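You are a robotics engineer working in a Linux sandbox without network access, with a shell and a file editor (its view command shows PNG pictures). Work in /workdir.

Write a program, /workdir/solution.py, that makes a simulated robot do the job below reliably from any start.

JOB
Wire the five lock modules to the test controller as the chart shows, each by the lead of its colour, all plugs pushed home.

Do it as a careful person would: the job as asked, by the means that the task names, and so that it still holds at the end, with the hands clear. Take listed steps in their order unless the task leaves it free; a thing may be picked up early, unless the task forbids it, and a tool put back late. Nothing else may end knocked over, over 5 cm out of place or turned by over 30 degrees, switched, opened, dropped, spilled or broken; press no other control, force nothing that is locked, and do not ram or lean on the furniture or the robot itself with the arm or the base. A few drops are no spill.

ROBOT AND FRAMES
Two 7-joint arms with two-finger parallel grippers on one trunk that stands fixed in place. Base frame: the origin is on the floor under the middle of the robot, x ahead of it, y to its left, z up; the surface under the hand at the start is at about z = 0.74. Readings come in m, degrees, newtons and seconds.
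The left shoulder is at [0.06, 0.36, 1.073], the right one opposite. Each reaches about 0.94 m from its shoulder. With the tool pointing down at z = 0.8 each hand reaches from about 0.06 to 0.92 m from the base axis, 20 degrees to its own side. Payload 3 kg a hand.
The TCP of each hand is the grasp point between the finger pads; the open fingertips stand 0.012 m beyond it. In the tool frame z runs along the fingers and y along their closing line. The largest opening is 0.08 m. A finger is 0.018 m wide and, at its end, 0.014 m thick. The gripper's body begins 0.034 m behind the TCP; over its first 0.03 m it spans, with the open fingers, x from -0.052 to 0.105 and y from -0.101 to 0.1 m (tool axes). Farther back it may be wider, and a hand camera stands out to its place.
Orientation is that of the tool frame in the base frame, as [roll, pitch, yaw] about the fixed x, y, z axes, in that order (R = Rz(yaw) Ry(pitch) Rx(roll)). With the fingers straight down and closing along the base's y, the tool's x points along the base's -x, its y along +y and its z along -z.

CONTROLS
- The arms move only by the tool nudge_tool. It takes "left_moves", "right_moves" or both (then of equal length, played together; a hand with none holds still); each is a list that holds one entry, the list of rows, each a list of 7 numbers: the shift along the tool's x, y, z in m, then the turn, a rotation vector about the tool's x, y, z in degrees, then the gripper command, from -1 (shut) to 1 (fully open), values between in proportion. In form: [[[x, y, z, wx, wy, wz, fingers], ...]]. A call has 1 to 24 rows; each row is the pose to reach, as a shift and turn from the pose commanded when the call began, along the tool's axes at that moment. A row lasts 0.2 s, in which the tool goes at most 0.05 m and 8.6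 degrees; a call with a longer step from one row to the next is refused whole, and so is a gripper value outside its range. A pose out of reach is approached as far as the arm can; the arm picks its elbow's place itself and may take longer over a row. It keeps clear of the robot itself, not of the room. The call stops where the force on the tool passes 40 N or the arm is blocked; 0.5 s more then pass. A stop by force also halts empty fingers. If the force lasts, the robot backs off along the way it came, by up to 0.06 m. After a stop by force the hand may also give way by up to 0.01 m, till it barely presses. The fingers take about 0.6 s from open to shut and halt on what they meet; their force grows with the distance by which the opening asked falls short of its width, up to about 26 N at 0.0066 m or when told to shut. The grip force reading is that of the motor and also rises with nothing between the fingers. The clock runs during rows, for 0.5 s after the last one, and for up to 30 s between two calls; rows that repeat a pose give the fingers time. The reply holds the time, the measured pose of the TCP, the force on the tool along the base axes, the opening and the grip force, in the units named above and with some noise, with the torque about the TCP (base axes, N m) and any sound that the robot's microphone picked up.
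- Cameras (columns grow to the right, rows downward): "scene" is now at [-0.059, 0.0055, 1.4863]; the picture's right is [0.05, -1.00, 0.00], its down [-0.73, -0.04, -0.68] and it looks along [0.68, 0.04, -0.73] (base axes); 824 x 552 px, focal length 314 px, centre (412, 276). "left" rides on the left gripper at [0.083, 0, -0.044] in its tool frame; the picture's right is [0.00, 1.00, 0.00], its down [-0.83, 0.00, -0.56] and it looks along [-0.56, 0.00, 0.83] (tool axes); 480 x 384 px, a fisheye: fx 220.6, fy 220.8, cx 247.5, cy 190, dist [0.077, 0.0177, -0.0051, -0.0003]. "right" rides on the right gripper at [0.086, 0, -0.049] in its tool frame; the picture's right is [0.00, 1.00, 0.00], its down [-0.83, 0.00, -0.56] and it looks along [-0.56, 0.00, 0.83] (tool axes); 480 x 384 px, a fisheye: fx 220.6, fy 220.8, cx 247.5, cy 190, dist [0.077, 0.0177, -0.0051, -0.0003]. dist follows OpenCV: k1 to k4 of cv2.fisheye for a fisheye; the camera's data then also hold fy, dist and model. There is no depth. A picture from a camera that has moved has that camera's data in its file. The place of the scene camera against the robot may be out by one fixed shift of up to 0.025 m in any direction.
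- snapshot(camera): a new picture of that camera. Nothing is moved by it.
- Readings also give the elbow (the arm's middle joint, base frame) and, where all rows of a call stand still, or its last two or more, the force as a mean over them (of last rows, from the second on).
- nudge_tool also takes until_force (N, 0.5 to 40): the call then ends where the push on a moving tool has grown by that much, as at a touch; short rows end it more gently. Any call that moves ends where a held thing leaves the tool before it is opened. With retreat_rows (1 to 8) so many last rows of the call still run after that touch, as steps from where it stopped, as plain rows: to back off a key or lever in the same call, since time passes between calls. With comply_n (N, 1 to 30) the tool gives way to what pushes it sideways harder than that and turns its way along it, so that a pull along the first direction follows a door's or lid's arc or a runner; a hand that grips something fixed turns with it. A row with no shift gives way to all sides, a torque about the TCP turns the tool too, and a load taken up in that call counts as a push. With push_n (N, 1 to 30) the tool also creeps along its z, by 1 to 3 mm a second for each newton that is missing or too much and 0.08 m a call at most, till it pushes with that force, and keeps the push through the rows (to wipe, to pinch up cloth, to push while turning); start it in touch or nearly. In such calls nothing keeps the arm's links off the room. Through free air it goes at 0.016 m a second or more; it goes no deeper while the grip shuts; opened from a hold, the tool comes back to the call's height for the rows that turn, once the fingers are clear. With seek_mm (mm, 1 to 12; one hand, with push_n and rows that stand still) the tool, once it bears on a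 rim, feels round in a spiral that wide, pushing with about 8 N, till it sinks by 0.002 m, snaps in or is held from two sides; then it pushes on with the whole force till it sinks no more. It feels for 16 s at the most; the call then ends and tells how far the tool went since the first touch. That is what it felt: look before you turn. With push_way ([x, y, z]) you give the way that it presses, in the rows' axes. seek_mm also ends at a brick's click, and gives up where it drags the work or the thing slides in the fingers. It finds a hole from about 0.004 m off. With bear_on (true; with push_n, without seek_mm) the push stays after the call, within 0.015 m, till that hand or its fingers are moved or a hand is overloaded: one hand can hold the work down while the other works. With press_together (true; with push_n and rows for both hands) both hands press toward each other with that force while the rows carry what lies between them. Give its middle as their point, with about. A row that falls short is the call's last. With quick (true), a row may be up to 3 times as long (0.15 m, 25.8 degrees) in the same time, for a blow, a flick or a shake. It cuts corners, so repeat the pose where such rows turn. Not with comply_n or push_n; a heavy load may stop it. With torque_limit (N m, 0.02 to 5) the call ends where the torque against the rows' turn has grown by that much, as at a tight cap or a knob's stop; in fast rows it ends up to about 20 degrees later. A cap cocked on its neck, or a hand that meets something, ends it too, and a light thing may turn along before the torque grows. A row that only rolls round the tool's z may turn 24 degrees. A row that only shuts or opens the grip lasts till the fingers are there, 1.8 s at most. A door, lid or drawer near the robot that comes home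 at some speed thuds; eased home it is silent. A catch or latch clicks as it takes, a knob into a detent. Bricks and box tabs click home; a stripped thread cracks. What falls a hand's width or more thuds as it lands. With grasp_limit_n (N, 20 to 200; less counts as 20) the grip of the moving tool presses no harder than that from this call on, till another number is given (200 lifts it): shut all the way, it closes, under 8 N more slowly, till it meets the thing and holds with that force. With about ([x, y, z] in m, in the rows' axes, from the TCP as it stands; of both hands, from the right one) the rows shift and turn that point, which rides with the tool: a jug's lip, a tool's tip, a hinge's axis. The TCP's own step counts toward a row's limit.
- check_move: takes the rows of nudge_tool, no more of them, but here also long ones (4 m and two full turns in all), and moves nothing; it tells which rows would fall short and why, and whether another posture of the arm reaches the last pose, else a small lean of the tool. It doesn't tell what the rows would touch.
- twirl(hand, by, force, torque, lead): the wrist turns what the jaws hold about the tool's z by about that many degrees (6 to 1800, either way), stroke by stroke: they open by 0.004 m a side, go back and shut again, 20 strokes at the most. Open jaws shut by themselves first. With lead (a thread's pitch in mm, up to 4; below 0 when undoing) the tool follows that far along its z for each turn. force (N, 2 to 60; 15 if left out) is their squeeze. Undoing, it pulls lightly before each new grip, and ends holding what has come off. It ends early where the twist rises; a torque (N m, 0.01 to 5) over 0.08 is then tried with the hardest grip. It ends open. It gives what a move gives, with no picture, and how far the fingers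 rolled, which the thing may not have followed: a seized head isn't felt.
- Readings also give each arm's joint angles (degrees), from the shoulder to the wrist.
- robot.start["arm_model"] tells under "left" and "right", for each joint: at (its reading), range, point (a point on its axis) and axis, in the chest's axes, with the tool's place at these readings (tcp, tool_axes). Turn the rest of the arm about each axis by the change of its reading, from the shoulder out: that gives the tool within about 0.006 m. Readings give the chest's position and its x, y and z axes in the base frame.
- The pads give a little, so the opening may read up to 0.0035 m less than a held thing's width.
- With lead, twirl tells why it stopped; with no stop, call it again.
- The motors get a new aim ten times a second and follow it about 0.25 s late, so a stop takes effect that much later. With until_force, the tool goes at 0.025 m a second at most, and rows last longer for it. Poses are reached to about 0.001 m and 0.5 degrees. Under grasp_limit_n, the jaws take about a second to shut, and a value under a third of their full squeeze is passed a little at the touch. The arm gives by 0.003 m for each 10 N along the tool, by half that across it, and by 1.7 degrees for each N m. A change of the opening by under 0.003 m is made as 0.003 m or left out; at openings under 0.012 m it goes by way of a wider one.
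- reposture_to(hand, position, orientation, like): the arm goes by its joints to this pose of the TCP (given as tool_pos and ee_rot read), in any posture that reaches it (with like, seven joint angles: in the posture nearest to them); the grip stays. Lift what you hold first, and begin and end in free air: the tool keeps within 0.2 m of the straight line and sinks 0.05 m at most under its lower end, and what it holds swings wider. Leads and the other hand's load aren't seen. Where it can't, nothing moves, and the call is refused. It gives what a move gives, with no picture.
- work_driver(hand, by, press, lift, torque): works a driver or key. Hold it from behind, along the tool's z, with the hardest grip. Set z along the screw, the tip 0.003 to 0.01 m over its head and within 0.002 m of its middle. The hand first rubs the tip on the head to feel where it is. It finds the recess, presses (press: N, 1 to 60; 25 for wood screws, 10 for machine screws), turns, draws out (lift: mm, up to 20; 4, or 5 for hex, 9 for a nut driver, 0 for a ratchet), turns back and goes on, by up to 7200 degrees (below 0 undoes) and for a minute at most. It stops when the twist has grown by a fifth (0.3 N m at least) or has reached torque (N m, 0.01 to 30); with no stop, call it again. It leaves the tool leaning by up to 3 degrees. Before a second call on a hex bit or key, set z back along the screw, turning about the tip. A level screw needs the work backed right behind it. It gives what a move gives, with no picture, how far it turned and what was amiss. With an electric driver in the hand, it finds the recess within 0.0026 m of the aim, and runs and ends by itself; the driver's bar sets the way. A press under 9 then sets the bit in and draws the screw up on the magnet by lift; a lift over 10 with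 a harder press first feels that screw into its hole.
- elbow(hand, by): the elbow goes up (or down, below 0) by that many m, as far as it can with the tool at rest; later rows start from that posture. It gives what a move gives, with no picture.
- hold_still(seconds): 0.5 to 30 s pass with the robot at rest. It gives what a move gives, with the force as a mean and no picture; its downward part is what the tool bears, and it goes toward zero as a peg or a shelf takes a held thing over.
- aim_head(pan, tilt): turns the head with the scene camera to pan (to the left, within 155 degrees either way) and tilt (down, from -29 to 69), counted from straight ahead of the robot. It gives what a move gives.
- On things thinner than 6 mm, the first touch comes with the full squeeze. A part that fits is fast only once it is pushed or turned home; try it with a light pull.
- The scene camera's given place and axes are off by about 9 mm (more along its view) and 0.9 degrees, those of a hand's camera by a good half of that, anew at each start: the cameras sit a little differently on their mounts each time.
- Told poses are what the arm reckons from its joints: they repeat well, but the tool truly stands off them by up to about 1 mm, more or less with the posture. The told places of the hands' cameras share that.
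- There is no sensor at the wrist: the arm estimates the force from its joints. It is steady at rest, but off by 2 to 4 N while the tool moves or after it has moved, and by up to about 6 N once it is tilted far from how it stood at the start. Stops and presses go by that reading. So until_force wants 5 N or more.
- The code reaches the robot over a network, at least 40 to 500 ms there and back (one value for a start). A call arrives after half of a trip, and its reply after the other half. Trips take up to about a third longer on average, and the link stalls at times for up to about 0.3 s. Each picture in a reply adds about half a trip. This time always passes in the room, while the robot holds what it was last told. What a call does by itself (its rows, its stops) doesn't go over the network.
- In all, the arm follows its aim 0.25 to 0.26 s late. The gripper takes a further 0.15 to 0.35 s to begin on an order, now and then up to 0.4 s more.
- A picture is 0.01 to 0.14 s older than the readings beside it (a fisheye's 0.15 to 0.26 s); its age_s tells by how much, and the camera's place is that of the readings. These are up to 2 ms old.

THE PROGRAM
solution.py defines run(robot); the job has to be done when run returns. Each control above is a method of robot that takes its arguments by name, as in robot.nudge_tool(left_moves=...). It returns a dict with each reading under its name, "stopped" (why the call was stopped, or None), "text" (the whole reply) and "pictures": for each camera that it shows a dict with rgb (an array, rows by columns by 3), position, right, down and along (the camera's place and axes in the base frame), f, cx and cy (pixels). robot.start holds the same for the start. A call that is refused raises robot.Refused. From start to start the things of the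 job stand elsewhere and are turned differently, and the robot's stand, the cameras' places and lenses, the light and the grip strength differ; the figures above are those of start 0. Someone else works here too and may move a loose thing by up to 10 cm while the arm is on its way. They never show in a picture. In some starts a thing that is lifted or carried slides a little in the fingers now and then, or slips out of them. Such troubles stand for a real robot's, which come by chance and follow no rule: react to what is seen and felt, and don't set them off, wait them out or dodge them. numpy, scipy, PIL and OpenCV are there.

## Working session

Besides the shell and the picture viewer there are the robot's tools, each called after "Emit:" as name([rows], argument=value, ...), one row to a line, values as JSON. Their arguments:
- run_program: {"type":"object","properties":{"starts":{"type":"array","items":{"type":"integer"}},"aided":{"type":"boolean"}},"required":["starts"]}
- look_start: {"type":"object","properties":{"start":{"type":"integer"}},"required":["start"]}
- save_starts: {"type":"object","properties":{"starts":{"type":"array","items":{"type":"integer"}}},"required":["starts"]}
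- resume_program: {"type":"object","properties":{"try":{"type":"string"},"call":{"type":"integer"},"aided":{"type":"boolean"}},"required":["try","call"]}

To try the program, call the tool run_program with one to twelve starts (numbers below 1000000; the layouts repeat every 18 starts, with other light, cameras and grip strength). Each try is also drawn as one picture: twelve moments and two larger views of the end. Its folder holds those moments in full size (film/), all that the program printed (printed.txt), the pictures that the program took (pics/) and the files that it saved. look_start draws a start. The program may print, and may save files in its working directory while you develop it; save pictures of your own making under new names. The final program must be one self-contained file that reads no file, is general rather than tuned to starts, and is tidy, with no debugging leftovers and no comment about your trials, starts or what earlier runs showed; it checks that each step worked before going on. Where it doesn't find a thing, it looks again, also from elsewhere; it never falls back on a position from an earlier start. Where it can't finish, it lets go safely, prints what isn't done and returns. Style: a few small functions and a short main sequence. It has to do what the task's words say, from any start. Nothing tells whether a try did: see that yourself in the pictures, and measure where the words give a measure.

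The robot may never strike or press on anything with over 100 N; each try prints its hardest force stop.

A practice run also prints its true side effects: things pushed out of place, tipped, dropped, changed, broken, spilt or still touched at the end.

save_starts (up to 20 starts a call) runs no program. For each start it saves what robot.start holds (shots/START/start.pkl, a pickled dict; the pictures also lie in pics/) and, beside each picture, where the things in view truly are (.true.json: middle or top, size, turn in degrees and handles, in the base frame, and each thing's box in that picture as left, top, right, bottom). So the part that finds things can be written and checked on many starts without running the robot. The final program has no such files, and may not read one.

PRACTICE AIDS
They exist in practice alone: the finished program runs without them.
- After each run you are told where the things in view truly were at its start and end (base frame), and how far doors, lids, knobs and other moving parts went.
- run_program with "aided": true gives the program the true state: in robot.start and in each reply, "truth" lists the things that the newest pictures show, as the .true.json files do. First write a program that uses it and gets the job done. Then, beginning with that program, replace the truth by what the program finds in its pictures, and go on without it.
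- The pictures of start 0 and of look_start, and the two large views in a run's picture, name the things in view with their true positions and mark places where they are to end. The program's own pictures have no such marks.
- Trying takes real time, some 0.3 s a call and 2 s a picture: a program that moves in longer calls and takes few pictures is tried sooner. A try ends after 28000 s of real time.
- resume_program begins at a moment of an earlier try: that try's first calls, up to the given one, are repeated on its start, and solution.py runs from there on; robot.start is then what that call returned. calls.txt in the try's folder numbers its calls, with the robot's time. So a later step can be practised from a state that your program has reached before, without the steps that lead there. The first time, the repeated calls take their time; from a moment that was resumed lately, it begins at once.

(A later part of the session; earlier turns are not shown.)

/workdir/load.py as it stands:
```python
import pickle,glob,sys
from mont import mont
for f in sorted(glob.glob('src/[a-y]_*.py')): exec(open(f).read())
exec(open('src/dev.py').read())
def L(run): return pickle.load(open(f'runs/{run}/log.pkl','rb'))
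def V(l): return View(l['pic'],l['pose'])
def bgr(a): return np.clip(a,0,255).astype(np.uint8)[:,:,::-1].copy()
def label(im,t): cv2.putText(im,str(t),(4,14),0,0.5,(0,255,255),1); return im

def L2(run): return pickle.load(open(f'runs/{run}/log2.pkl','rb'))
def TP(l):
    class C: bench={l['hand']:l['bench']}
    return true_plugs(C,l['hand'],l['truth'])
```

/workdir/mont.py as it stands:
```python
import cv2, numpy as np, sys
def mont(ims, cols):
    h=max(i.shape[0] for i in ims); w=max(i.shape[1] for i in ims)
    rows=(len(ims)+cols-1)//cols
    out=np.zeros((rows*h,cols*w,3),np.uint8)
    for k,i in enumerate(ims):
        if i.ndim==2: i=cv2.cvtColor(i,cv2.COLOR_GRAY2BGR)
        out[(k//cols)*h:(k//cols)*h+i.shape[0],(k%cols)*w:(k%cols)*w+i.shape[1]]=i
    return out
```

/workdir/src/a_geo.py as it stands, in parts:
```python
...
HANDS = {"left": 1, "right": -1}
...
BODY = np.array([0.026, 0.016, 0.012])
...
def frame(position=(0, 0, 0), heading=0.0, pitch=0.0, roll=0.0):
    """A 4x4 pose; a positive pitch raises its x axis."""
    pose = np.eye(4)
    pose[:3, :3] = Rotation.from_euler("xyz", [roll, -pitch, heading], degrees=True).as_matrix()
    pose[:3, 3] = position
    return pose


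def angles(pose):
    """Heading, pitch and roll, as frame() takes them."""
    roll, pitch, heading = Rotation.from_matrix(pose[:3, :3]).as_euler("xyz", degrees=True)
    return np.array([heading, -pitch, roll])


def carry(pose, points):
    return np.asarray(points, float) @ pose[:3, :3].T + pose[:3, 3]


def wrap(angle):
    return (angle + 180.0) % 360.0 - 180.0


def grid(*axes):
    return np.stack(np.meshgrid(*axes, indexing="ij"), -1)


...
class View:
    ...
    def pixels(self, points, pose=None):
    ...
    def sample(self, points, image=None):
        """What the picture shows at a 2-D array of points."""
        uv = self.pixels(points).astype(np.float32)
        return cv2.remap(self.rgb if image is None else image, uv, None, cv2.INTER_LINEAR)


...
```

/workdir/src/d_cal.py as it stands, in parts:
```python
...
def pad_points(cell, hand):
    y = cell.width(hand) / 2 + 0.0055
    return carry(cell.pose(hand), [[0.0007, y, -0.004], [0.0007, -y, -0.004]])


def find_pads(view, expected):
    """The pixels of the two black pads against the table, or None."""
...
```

View /workdir/v/a.png

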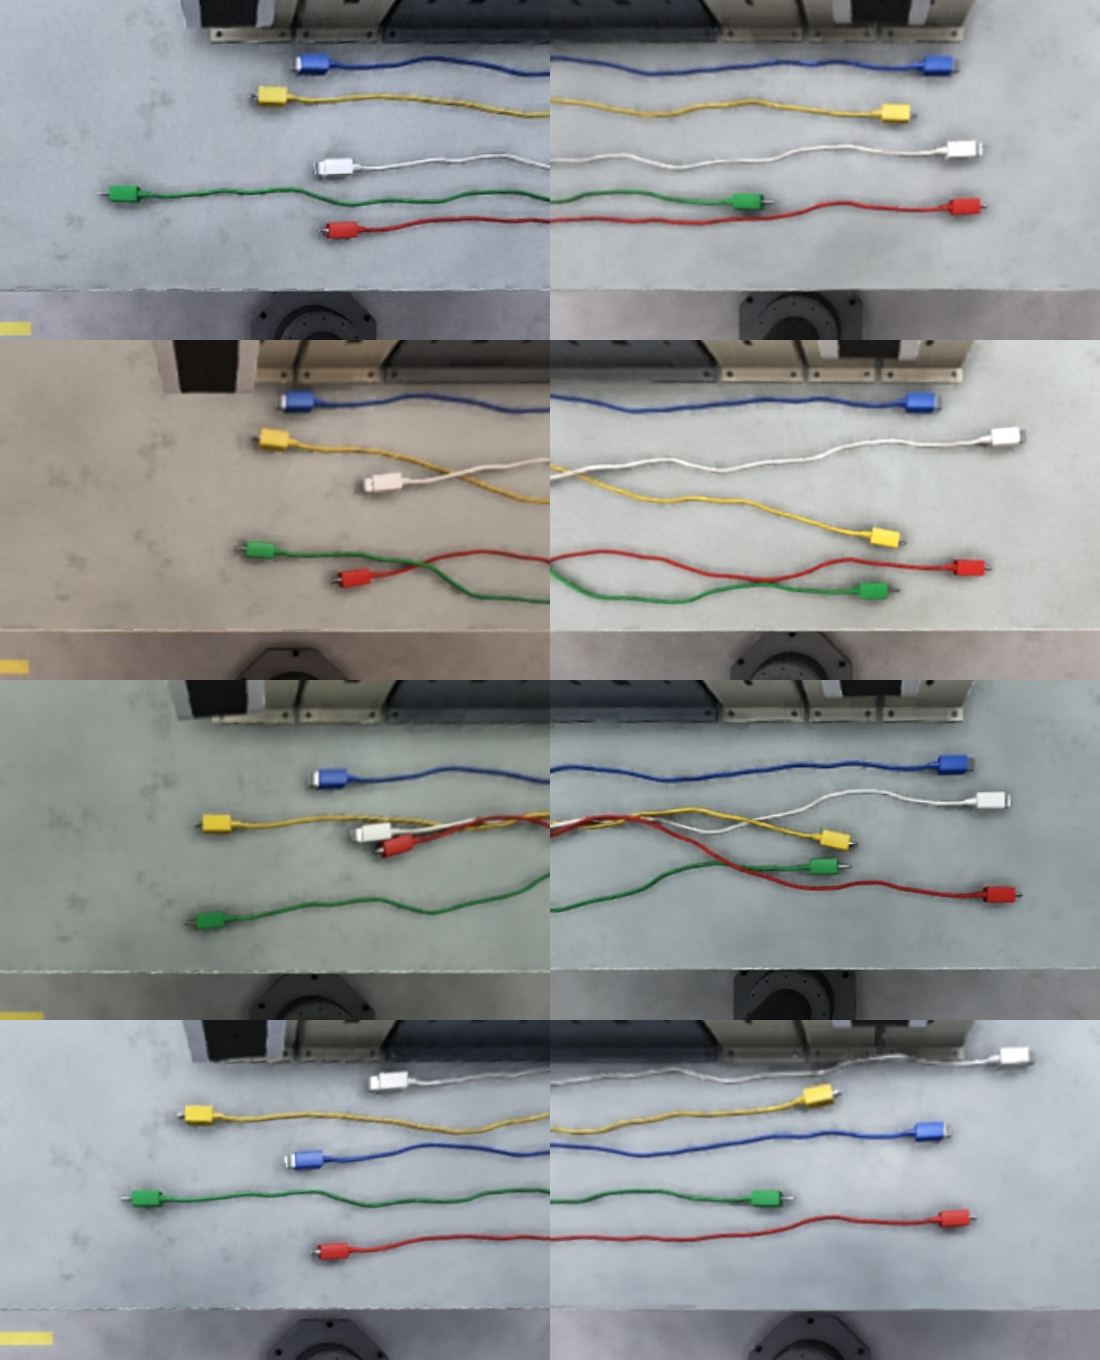

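```bash
cd /workdir && cat > t6.py <<'E'
exec(open('load.py').read())
ims=[]
for r in ('008_start4','008_start5','008_start14','008_start16'):
    g=L2(r)
    for k in range(10,18):
        l=g[k]; v=V(l); s=HANDS[l['hand']]
        P=TP(l); c,p=min(P,key=lambda q:np.linalg.norm(q[1][:2,3]-l['grip'][:2,3])+(0 if (q[0]=='white')==(k<14) else 1))
        pts=grid(p[0,3]+np.arange(0.035,-0.035,-0.0005),p[1,3]+np.arange(0.04,-0.04,-0.0005),[0.012])[:,:,0]
        im=bgr(v.sample(pts))
        box=carry(p,[[.013,.008,.006],[.013,-.008,.006],[-.013,-.008,.006],[-.013,.008,.006]])
        for q in box: cv2.circle(im,(int((p[1,3]+0.04-q[1])/0.0005),int((p[0,3]+0.035-q[0])/0.0005)),1,(255,0,255),-1)
        ims.append(label(im,f'{k} {l["tag"]}'))
cv2.imwrite('v/a.png',mont(ims,8))
E
python3 t6.py
```

```text
(no output)
```

View /workdir/v/a.png

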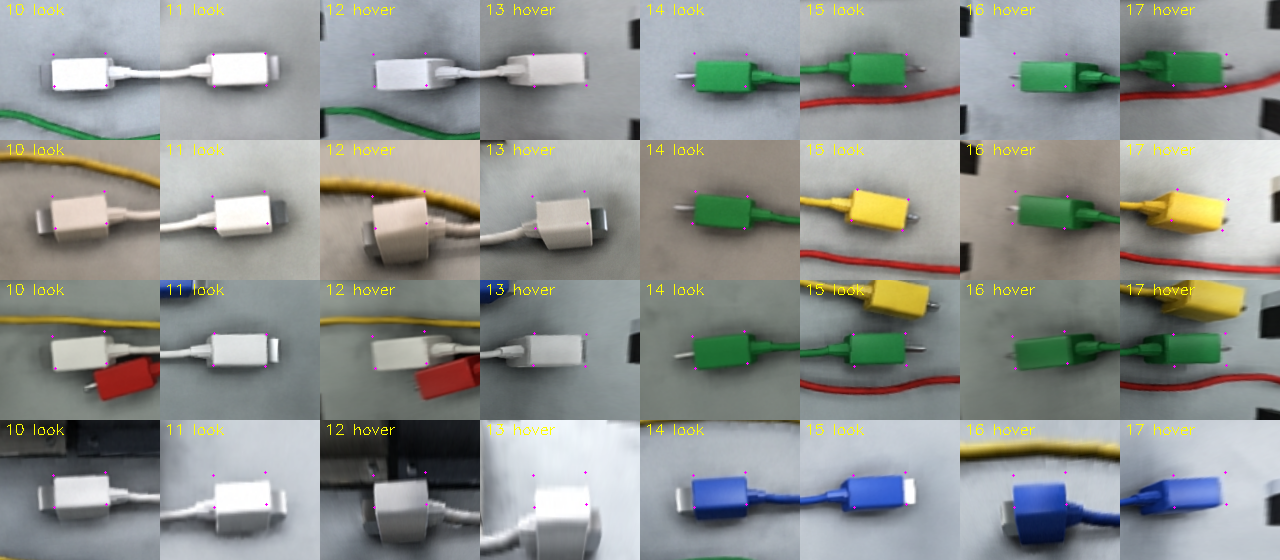

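```bash
cd /workdir && cat > src/e_see.py <<'E'


# ---------------------------------------------------------------- seeing the plugs

def colour_maps(rgb, table):
    """How strongly each pixel shows each lead's colour; a plug's top reaches about 1."""
    r, g, b = np.moveaxis(rgb / table, -1, 0)
    maps = {"red": (r - np.maximum(g, b)) / 0.9, "green": (g - np.maximum(r, b)) / 0.45,
            "blue": (b - np.maximum(r, g)) / 0.55, "yellow": (np.minimum(r, g) - b) / 0.85}
    maps = {colour: np.clip(m, 0, 1.3) for colour, m in maps.items()}
    maps["white"] = np.clip((np.minimum(r, np.minimum(g, b)) - 1) / 0.35, -0.6, 1)
    return maps


def box_kernel(res, heading, x, y):
    """A mean over the rectangle x by y, turned by heading, for filter2D."""
    n = round(0.034 / res)
    p = carry(frame(heading=-heading), grid(*[np.arange(-n, n + 1) * res] * 2, [0])[:, :, 0])
    inside = np.prod([np.clip(np.minimum(p[..., k] - lo, hi - p[..., k]) / res + 0.5, 0, 1)
                      for k, (lo, hi) in enumerate((x, y))], 0)
    return (inside / inside.sum()).astype(np.float32)


class Plan:
    """A view redrawn from above, at the height of a lying plug's top."""

    def __init__(self, view, xs, ys, res):
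        self.view, self.res = view, res
        self.points = grid(np.arange(*xs, res), np.arange(*ys, res), [BODY[2]])[:, :, 0]
        x, y = self.points[..., 0], self.points[..., 1]
        rgb = view.sample(self.points)
        self.valid = (rgb.max(2) > 20) & ((x < -0.006) | (y > 0.295) | (y < -0.371))
        table = np.median(rgb[self.valid], 0)
        rgb[~self.valid] = table
        grey = cv2.resize(np.clip((rgb / table).mean(2) * 128, 0, 255), None, fx=res / 0.002, fy=res / 0.002,
                          interpolation=cv2.INTER_AREA)
        level = cv2.resize(cv2.medianBlur(grey.astype(np.uint8), 31), rgb.shape[1::-1]) / 128
        self.rgb = rgb
        self.maps = colour_maps(rgb, (table * level[..., None]).astype(np.float32))
        self.coloured = np.max([m for colour, m in self.maps.items() if colour != "white"], 0) > 0.25

    def plugs(self, colour, step=10):
        """(score, pose) of the places that look like a plug of that colour, the best first."""
        inner = self.maps[colour]
        outer = np.where(self.coloured, 0, inner) if colour == "white" else inner
        (a, b, _), w = BODY / 2, 0.003
        def mean(image, heading, x, y):
            return cv2.filter2D(image, -1, box_kernel(self.res, heading, x, y))
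        scores = []
        for heading in range(0, 180, step):
            edges = [mean(inner, heading, (-a, a), (b - w, b)) - mean(outer, heading, (-a, a), (b, b + w)),
                     mean(inner, heading, (-a, a), (-b, w - b)) - mean(outer, heading, (-a, a), (-b - w, -b)),
                     mean(inner, heading, (a - w, a), (-b, b)) - mean(outer, heading, (a, a + w), (-b, b)),
                     mean(inner, heading, (-a, w - a), (-b, b)) - mean(outer, heading, (-a - w, -a), (-b, b))]
            scores.append(np.mean(edges, 0) + 0.5 * mean(inner, heading, (-a, a), (-b, b)))
        scores = np.array(scores)
        best, found = scores.max(0) * self.valid, []
        for _ in range(4):
            i, j = np.unravel_index(best.argmax(), best.shape)
            k = scores[:, i, j].argmax()
            before, peak, after = scores[[k - 1, k, (k + 1) % len(scores)], i, j]
            heading = step * (k + 0.5 * (before - after) / (before - 2 * peak + after - 1e-9))
            found.append((peak, frame((*self.points[i, j, :2], BODY[2] / 2), heading)))
            best[np.linalg.norm(self.points - self.points[i, j], axis=2) < 0.02] = 0
        return found
E
cat > t7.py <<'E'
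exec(open('load.py').read())
for r in ('008_start4','008_start5','008_start14','008_start16'):
    g=L2(r)
    for k in range(8,18):
        l=g[k]; v=V(l); s=HANDS[l['hand']]; P=TP(l); t0=time.time()
        if k<10:
            pl=Plan(v,(-0.30,0.03),sorted((-0.05*s,0.5*s)),0.001); cols=['white','red','green','blue','yellow']
        else:
            c,p=min(P,key=lambda q:np.linalg.norm(q[1][:2,3]-l['grip'][:2,3])+(0 if (q[0]=='white')==(k<14) else 1))
            pl=Plan(v,p[0,3]+np.array([-.05,.05]),p[1,3]+np.array([-.05,.05]),0.0005); cols=[c]
        out=''
        for c in cols:
            f=pl.plugs(c); p=min([p for cc,p in P if cc==c],key=lambda p:np.linalg.norm(p[:2,3]-f[0][1][:2,3]))
            d=(f[0][1][:2,3]-p[:2,3])*1000
            out+=' %s %.2f/%.2f (%4.1f %4.1f %3.0f)'%(c[0],f[0][0],f[1][0],*d,wrap(2*(angles(f[0][1])[0]-angles(p)[0]))/2)
        print(r[4:],k,l['hand'][0],out,'%.1fs'%(time.time()-t0))
E
python3 t7.py
```

```text
start4 8 l  w 1.19/0.44 (-1.8  2.5  -1) r 0.90/0.36 (-1.8  3.5   0) g 0.89/0.37 (-2.9  1.5   1) b 1.07/0.49 (-3.8  3.6   0) y 0.71/0.30 (-3.8  2.6   0) 8.4s
start4 9 r  w 1.22/0.51 (-0.1 -0.3  -1) r 0.80/0.38 (-1.1 -0.2   0) g 0.86/0.35 (-0.6 -1.2   0) b 0.97/0.50 (-2.0 -0.6  -1) y 0.63/0.27 (-0.9 -0.4   0) 8.3s
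start4 10 l  w 1.53/0.36 (-2.0  0.5  -0) 0.7s
start4 11 r  w 1.50/0.44 ( 1.0  0.0  -1) 0.6s
start4 12 l  w 1.48/0.60 (-2.0 -1.5  -0) 0.7s
start4 13 r  w 1.25/0.49 ( 1.0  1.5   0) 0.6s
start4 14 l  g 1.03/0.43 (-3.0 -1.0   0) 0.6s
start4 15 r  g 1.09/0.49 ( 1.0  1.5   1) 0.6s
start4 16 l  g 0.86/0.47 (-3.0 -3.5   0) 0.6s
start4 17 r  g 0.96/0.56 ( 1.5  3.0   0) 0.6s
start5 8 l  w 1.15/0.44 (-0.8  0.5   2) r 1.01/0.40 ( 0.2  0.7  -0) g 0.80/0.34 (-0.4  0.6   0) b 1.08/0.44 (-1.7 -0.7   1) y 0.66/0.29 (-2.6 -0.6   1) 8.1s
start5 9 r  w 1.10/0.74 (-1.4  0.3   1) r 0.84/0.38 ( 0.6  0.3  -0) g 1.06/0.43 ( 0.6 -0.7   0) b 1.01/0.46 (-1.4  0.3  -1) y 0.89/0.40 (-0.4 -0.7   0) 7.9s
start5 10 l  w 1.40/0.46 (-1.0  1.0   2) 0.6s
start5 11 r  w 1.48/0.46 (-1.5 -1.5   1) 0.6s
start5 12 l  w 1.33/0.58 (-3.5  0.0   4) 0.6s
start5 13 r  w 1.09/0.80 (-2.5 -1.5   0) 0.6s
start5 14 l  g 1.03/0.43 (-0.5 -1.0  -0) 0.6s
start5 15 r  y 1.02/0.41 ( 0.0  0.5   0) 0.6s
start5 16 l  g 0.78/0.49 (-0.5 -3.0  -0) 0.6s
start5 17 r  y 0.75/0.43 (-0.5  2.5   1) 0.6s
start14 8 l  w 1.23/0.45 (-3.3  7.4   5) r 0.83/0.34 (-1.3  0.4  -0) g 0.90/0.36 (-1.5 -1.6   1) b 0.79/0.35 (-3.3  0.4  -1) y 0.90/0.36 (-3.3 -0.6   0) 7.8s
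start14 9 r  w 1.42/0.57 (-0.2  0.2   0) r 0.93/0.40 ( 0.8  1.2  -0) g 1.15/0.43 (-0.2 -0.8   1) b 0.94/0.39 (-1.2  0.2  -1) y 0.89/0.40 (-1.2 -0.8  -0) 7.8s
start14 10 l  w 1.49/0.55 (-1.5  1.0   1) 0.6s
start14 11 r  w 1.53/0.47 ( 0.5  0.5   1) 0.6s
start14 12 l  w 1.35/0.76 (-1.5  0.0   1) 0.6s
start14 13 r  w 1.42/0.55 ( 0.0  2.5   1) 0.6s
start14 14 l  g 1.03/0.44 (-0.5 -0.5   1) 0.6s
start14 15 r  g 1.31/0.51 ( 1.0  1.5  -0) 0.6s
start14 16 l  g 0.85/0.49 (-1.5 -1.0   1) 0.6s
start14 17 r  g 1.00/0.57 ( 1.0  4.0   0) 0.6s
start16 8 l  w 1.22/0.54 ( 1.3 -1.7   1) r 0.80/0.33 ( 2.6  0.1  -1) g 0.82/0.34 ( 1.4 -3.2   0) b 0.69/0.30 (-0.3  0.6   0) y 0.77/0.61 (-0.8 -1.6   0) 8.1s
start16 9 r  w 1.05/0.48 (-2.5 -1.4   2) r 0.77/0.34 (-3.5 -2.5   0) g 0.79/0.29 (-2.6 -2.5  -0) b 0.63/0.29 (-3.5 -1.4  -0) y 0.73/0.33 (-3.5 -2.4   0) 8.1s
start16 10 l  w 1.50/0.67 (-0.5  0.0  -1) 0.6s
start16 11 r  w 0.99/0.47 (-3.0 -1.5   0) 0.6s
start16 12 l  w 1.42/0.82 (-3.0  0.0  -1) 0.6s
start16 13 r  w 0.64/0.56 (-17.5 31.5  26) 0.6s
start16 14 l  b 0.96/0.35 (-1.5  0.5  -1) 0.6s
start16 15 r  b 1.02/0.43 (-1.0  2.0  -0) 0.6s
start16 16 l  b 1.16/0.37 (-5.0  0.5   0) 0.6s
start16 17 r  b 0.72/0.54 (-1.5  4.5   1) 0.6s
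```

```bash
cd /workdir && cat > t6.py <<'E'
exec(open('load.py').read())
ims=[]
for r in ('008_start4','008_start5','008_start14','008_start16'):
    g=L2(r); g0=L(r)
    for k in range(2):
        l=g[k]; v=V(l)
        class C: pass
        c=C(); c.width=lambda h:l['width']; c.pose=lambda h:l['grip']
        pts=pad_points(c,l['hand']); px=find_pads(v,pts); ex=v.pixels(pts)
        im=cv2.resize(bgr(v.rgb),None,fx=2,fy=2)
        for q in px: cv2.circle(im,tuple(np.round(q*2+.5).astype(int).tolist()),2,(0,255,0),-1)
        for q in ex: cv2.circle(im,tuple(np.round(q*2+.5).astype(int).tolist()),2,(255,0,255),-1)
        ims.append(label(im[440:660,210:790].copy(),r+l['hand']))
        print(r,l['hand'],l['width'],np.round(px-ex,2).tolist(),{k:l['pic'][k] for k in ('f','fy','cx','cy')})
cv2.imwrite('v/a.png',mont(ims,2))
E
python3 t6.py
```

```text
008_start4 right 0.0801 [[-0.01, 0.0], [0.01, 0.04]] {'f': 220.6, 'fy': 220.8, 'cx': 247.5, 'cy': 190.0}
008_start4 left 0.0801 [[-0.21, -4.03], [-0.04, 2.36]] {'f': 220.6, 'fy': 220.8, 'cx': 247.5, 'cy': 190.0}
008_start5 left 0.0799 [[-0.04, 0.15], [0.05, -0.14]] {'f': 220.6, 'fy': 220.8, 'cx': 247.5, 'cy': 190.0}
008_start5 right 0.0799 [[0.04, 0.17], [0.0, -0.12]] {'f': 220.6, 'fy': 220.8, 'cx': 247.5, 'cy': 190.0}
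008_start14 left 0.0801 [[-0.05, -0.41], [-0.04, 0.49]] {'f': 220.6, 'fy': 220.8, 'cx': 247.5, 'cy': 190.0}
008_start14 right 0.0801 [[-0.03, -0.28], [-0.04, 0.16]] {'f': 220.6, 'fy': 220.8, 'cx': 247.5, 'cy': 190.0}
008_start16 left 0.08 [[-0.07, -0.3], [0.04, 0.2]] {'f': 220.6, 'fy': 220.8, 'cx': 247.5, 'cy': 190.0}
008_start16 right 0.08 [[0.01, 0.29], [-0.47, -0.37]] {'f': 220.6, 'fy': 220.8, 'cx': 247.5, 'cy': 190.0}
```

View /workdir/v/a.png

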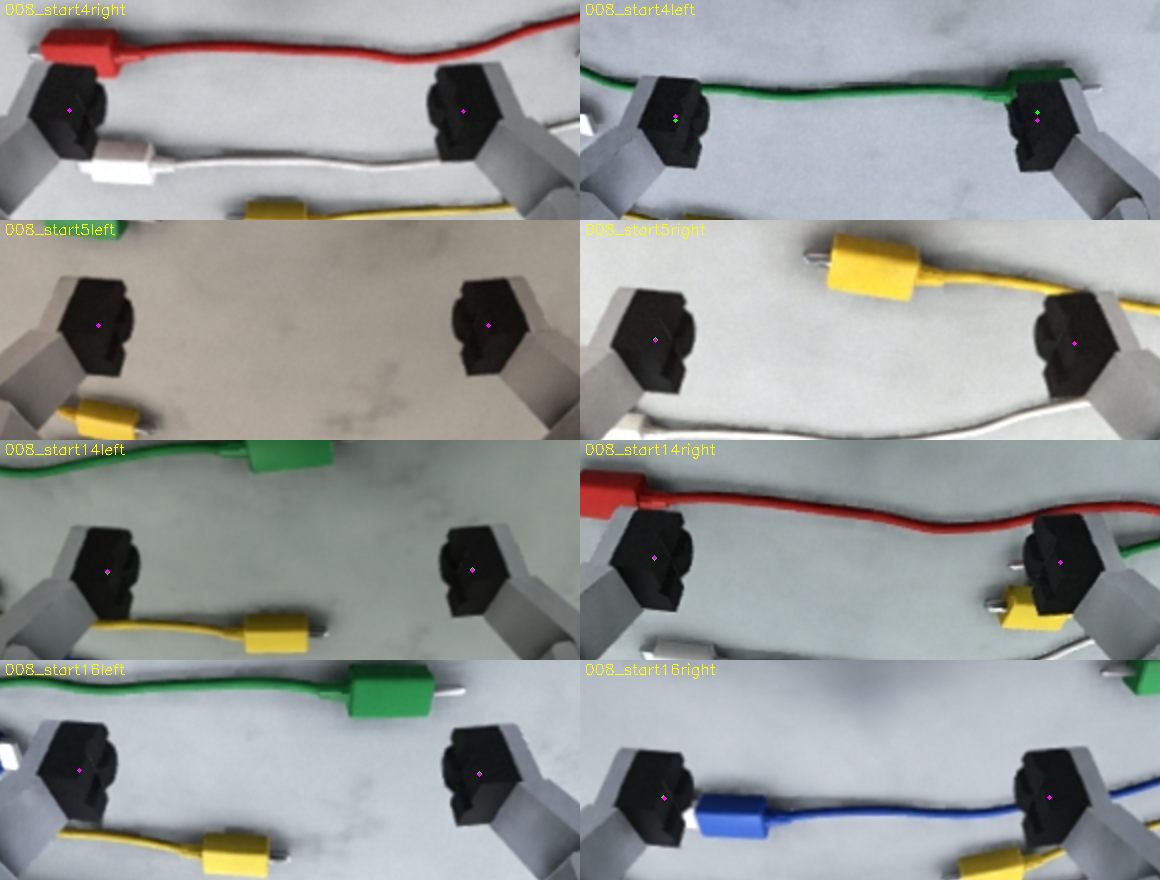

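```bash
cd /workdir && python3 - <<'E'
import pickle,numpy as np
s=pickle.load(open('shots/0/start.pkl','rb'))
m=s['arm_model']['left']
print(m.keys() if isinstance(m,dict) else type(m))
for k,v in m.items():
    if isinstance(v,list) and isinstance(v[0],dict):
        for j in v: print(j)
    else: print(k,v)
E
grep -l check_move ex*.py; grep -n "check_move" -B3 -A6 ex5.py ex6.py ex4.py | head -50
```

```text
dict_keys(['at', 'range', 'point', 'axis', 'slides', 'tcp', 'tool_axes'])
at [17.82, 1.41, 3.97, 115.33, -0.12, 63.27, 21.85]
range [[-164.0, 164.0], [-99.0, 99.0], [-164.0, 164.0], [6.0, 174.0], [-164.0, 164.0], [-33.0, 179.0], [-209.0, 119.0]]
point [[0.06, 0.36, 0.0], [0.06, 0.36, 0.0], [0.0674, 0.3576, 0.3159], [0.144, 0.327, 0.3139], [0.4968, 0.1858, 0.2148], [0.4968, 0.1858, 0.2148], [0.5785, 0.1531, 0.1078]]
axis [[0.0, 0.0, -1.0], [0.306, 0.952, 0.0], [-0.0234, 0.0075, -0.9997], [0.3711, 0.9286, -0.0017], [-0.829, 0.3322, 0.4499], [0.372, 0.9283, 0.0001], [0.0001, -0.0001, 1.0]]
slides [False, False, False, False, False, False, False]
tcp [0.5785, 0.1531, 0.0078]
tool_axes [[-1.0, -0.0002, 0.0001], [-0.0002, 1.0, 0.0001], [-0.0001, 0.0001, -1.0]]
ex5.py
ex5.py-9-        R=toolR(0,12)
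ex5.py-10-        for p,y in (([0.6,0.2,0.8],100),([0.6,0.2,0.8],150),([0.8,-0.2,0.8],0)):
ex5.py-11-            p0,R0=pose_of(b.last,'left')
ex5.py:12:            c=robot.check_move(left_moves=[[[*map(float,R0.T@(np.array(p)-p0)),*map(float,Rot.from_matrix(R0.T@toolR(y,15)).as_rotvec(degrees=True)),-1]]]); print({k:v for k,v in c.items() if k not in('truth',)})
ex5.py-13-        s=np.array([0.744,0.0719,0.7748+0.0093])
ex5.py-14-        way=[float(v) for v in R.T@[1,0,0]]
ex5.py-15-        for off,seek in (((0,0),4),((0.001,0),0),((0,0.001),0),((0.002,0),4),((0,-0.003),5)):
ex5.py-16-            t=s+[-0.0245,*off]
ex5.py-17-            for k in range(4):
ex5.py-18-                b.go('left',t,R,step=0.005); e=(pose_of(b.last,'left')[0]-t)*1000; print('  e',np.round(e,1),end='')
```

```bash
cd /workdir && ls src && cat runs/007_start0/solution.py | sed -n '/def run/,$p' | head -90
```

```text
a_geo.py
b_rig.py
c_cell.py
d_cal.py
dev.py
e_see.py
def run(robot):
    b=B(robot)
    def snap(h,tag):
        b.last=robot.hold_still(seconds=0.5); b.snap(h,tag)
    def show(t,h='left'):
        r=b.last; print(t,r['time'],r[h+'_tool_pos'],r[h+'_ee_rot'],r[h+'_force'],r[h+'_grip_width'],r[h+'_grip_force'],r['stopped'],{k:v for k,v in r.items() if not k.startswith(('left','right','chest','head','stop')) and k not in('text','truth','pictures','time')})
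    def tr(col,near):
        T=[t for t in b.log[-1]['snap']['truth'] if t['name']==col+' plug']
        t=min(T,key=lambda t:np.linalg.norm(np.array(t['centre'])-near)); print('    ',col,t['centre'],t['yaw'],t['tilt'],t['foot_top_z']); return t
    def endgrip(h,col,c,head,tilt,zt,to):
        R=toolR(head,tilt); p=np.array([c[0],c[1],0.74+zt])-R[:,2]*0.012
        b.go(h,p+[0,0,0.03],R,g=-0.1); snap(h,'hover')
        b.go(h,p,R,step=0.005); show('down',h); snap(h,'down'); tr(col,p)
        b.go(h,p,R,g=-1); show('shut',h)
        b.go(h,p+[0,0,0.04],R,step=0.02); snap(h,'lifted'); tr(col,p); show('lifted',h)
        R2=toolR(to[2],tilt); q=np.array([to[0],to[1],0.74+zt+0.001])-R2[:,2]*0.012
        b.go(h,q+[0,0,0.04],R2,step=0.02); b.go(h,q,R2,step=0.01); show('laid',h); b.go(h,q,R2,g=-0.1); b.go(h,q+[0,0,0.04],R2); snap(h,'laid')
        return tr(col,q)
    def side(h,col,t,low,sy,tilt=12):
        head=(t['yaw']+90+180)%360-180; R=toolR(head,tilt); c=np.array(t['centre']); a=np.radians(tilt)
        if col=='green': c=c-0.002*np.array([np.cos(np.radians(head)),np.sin(np.radians(head)),0])
        p=np.array([c[0],c[1],0.74+low+0.012*np.cos(a)+0.009*np.sin(a)])
        b.go(h,p+[0,0,0.03],R,g=-0.4); snap(h,'hover'); b.go(h,p,R,step=0.005); show('down',h)
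        b.go(h,p,R,g=-1); show('shut',h); dz=pose_of(b.last,h)[0][2]-0.746
        b.go(h,p+[0,0,0.06],R,step=0.02); snap(h,'held'); tr(col,p)
        R=toolR(0,tilt); s=np.array([0.744,sy,0.7748+dz])
        b.go(h,s+[-0.06,0,0.02],R,step=0.025); b.go(h,s+[-0.045,0,-0.005],R,step=0.025); snap(h,'pre'); tr(col,s)
        b.go(h,s+[-0.029,0,0],R,step=0.01)
        b.last=robot.nudge_tool(**{h+'_moves':[[[0,0,0,0,0,0,-1]]*2]},push_n=30,push_way=[float(v) for v in R.T@[1,0,0]],seek_mm=4); show('seek',h)
        p,R=pose_of(b.last,h); snap(h,'in'); tr(col,s)
        b.go(h,p,R,g=-0.4); b.go(h,p+[-0.01,0,0.05],R); snap(h,'out'); tr(col,s)
    try:
        b.go('right',[0.45,-0.45,1.0],toolR())
        b.go('left',[0.6,0.2,0.85],toolR(0,0))
        t=endgrip('left','blue',[0.688,0.140],-5,22,0.009,[0.545,0.10,-35])
        side('left','blue',t,0.005,-0.0543)
        b.go('left',[0.45,0.45,1.0],toolR())
        b.go('right',[0.55,-0.3,0.85],toolR(0,0))
        t=endgrip('right','green',[0.569,-0.287],-2,22,0.009,[0.54,-0.25,30])
        side('right','green',t,0.005,-0.0961)
        t=endgrip('right','yellow',[0.643,-0.195],0,22,0.008,[0.56,-0.23,30])
        side('right','yellow',t,0.005,-0.0123)
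        b.go('right',[0.45,-0.45,1.0],toolR()); b.snap('scene')
    finally:
        b.save()
```

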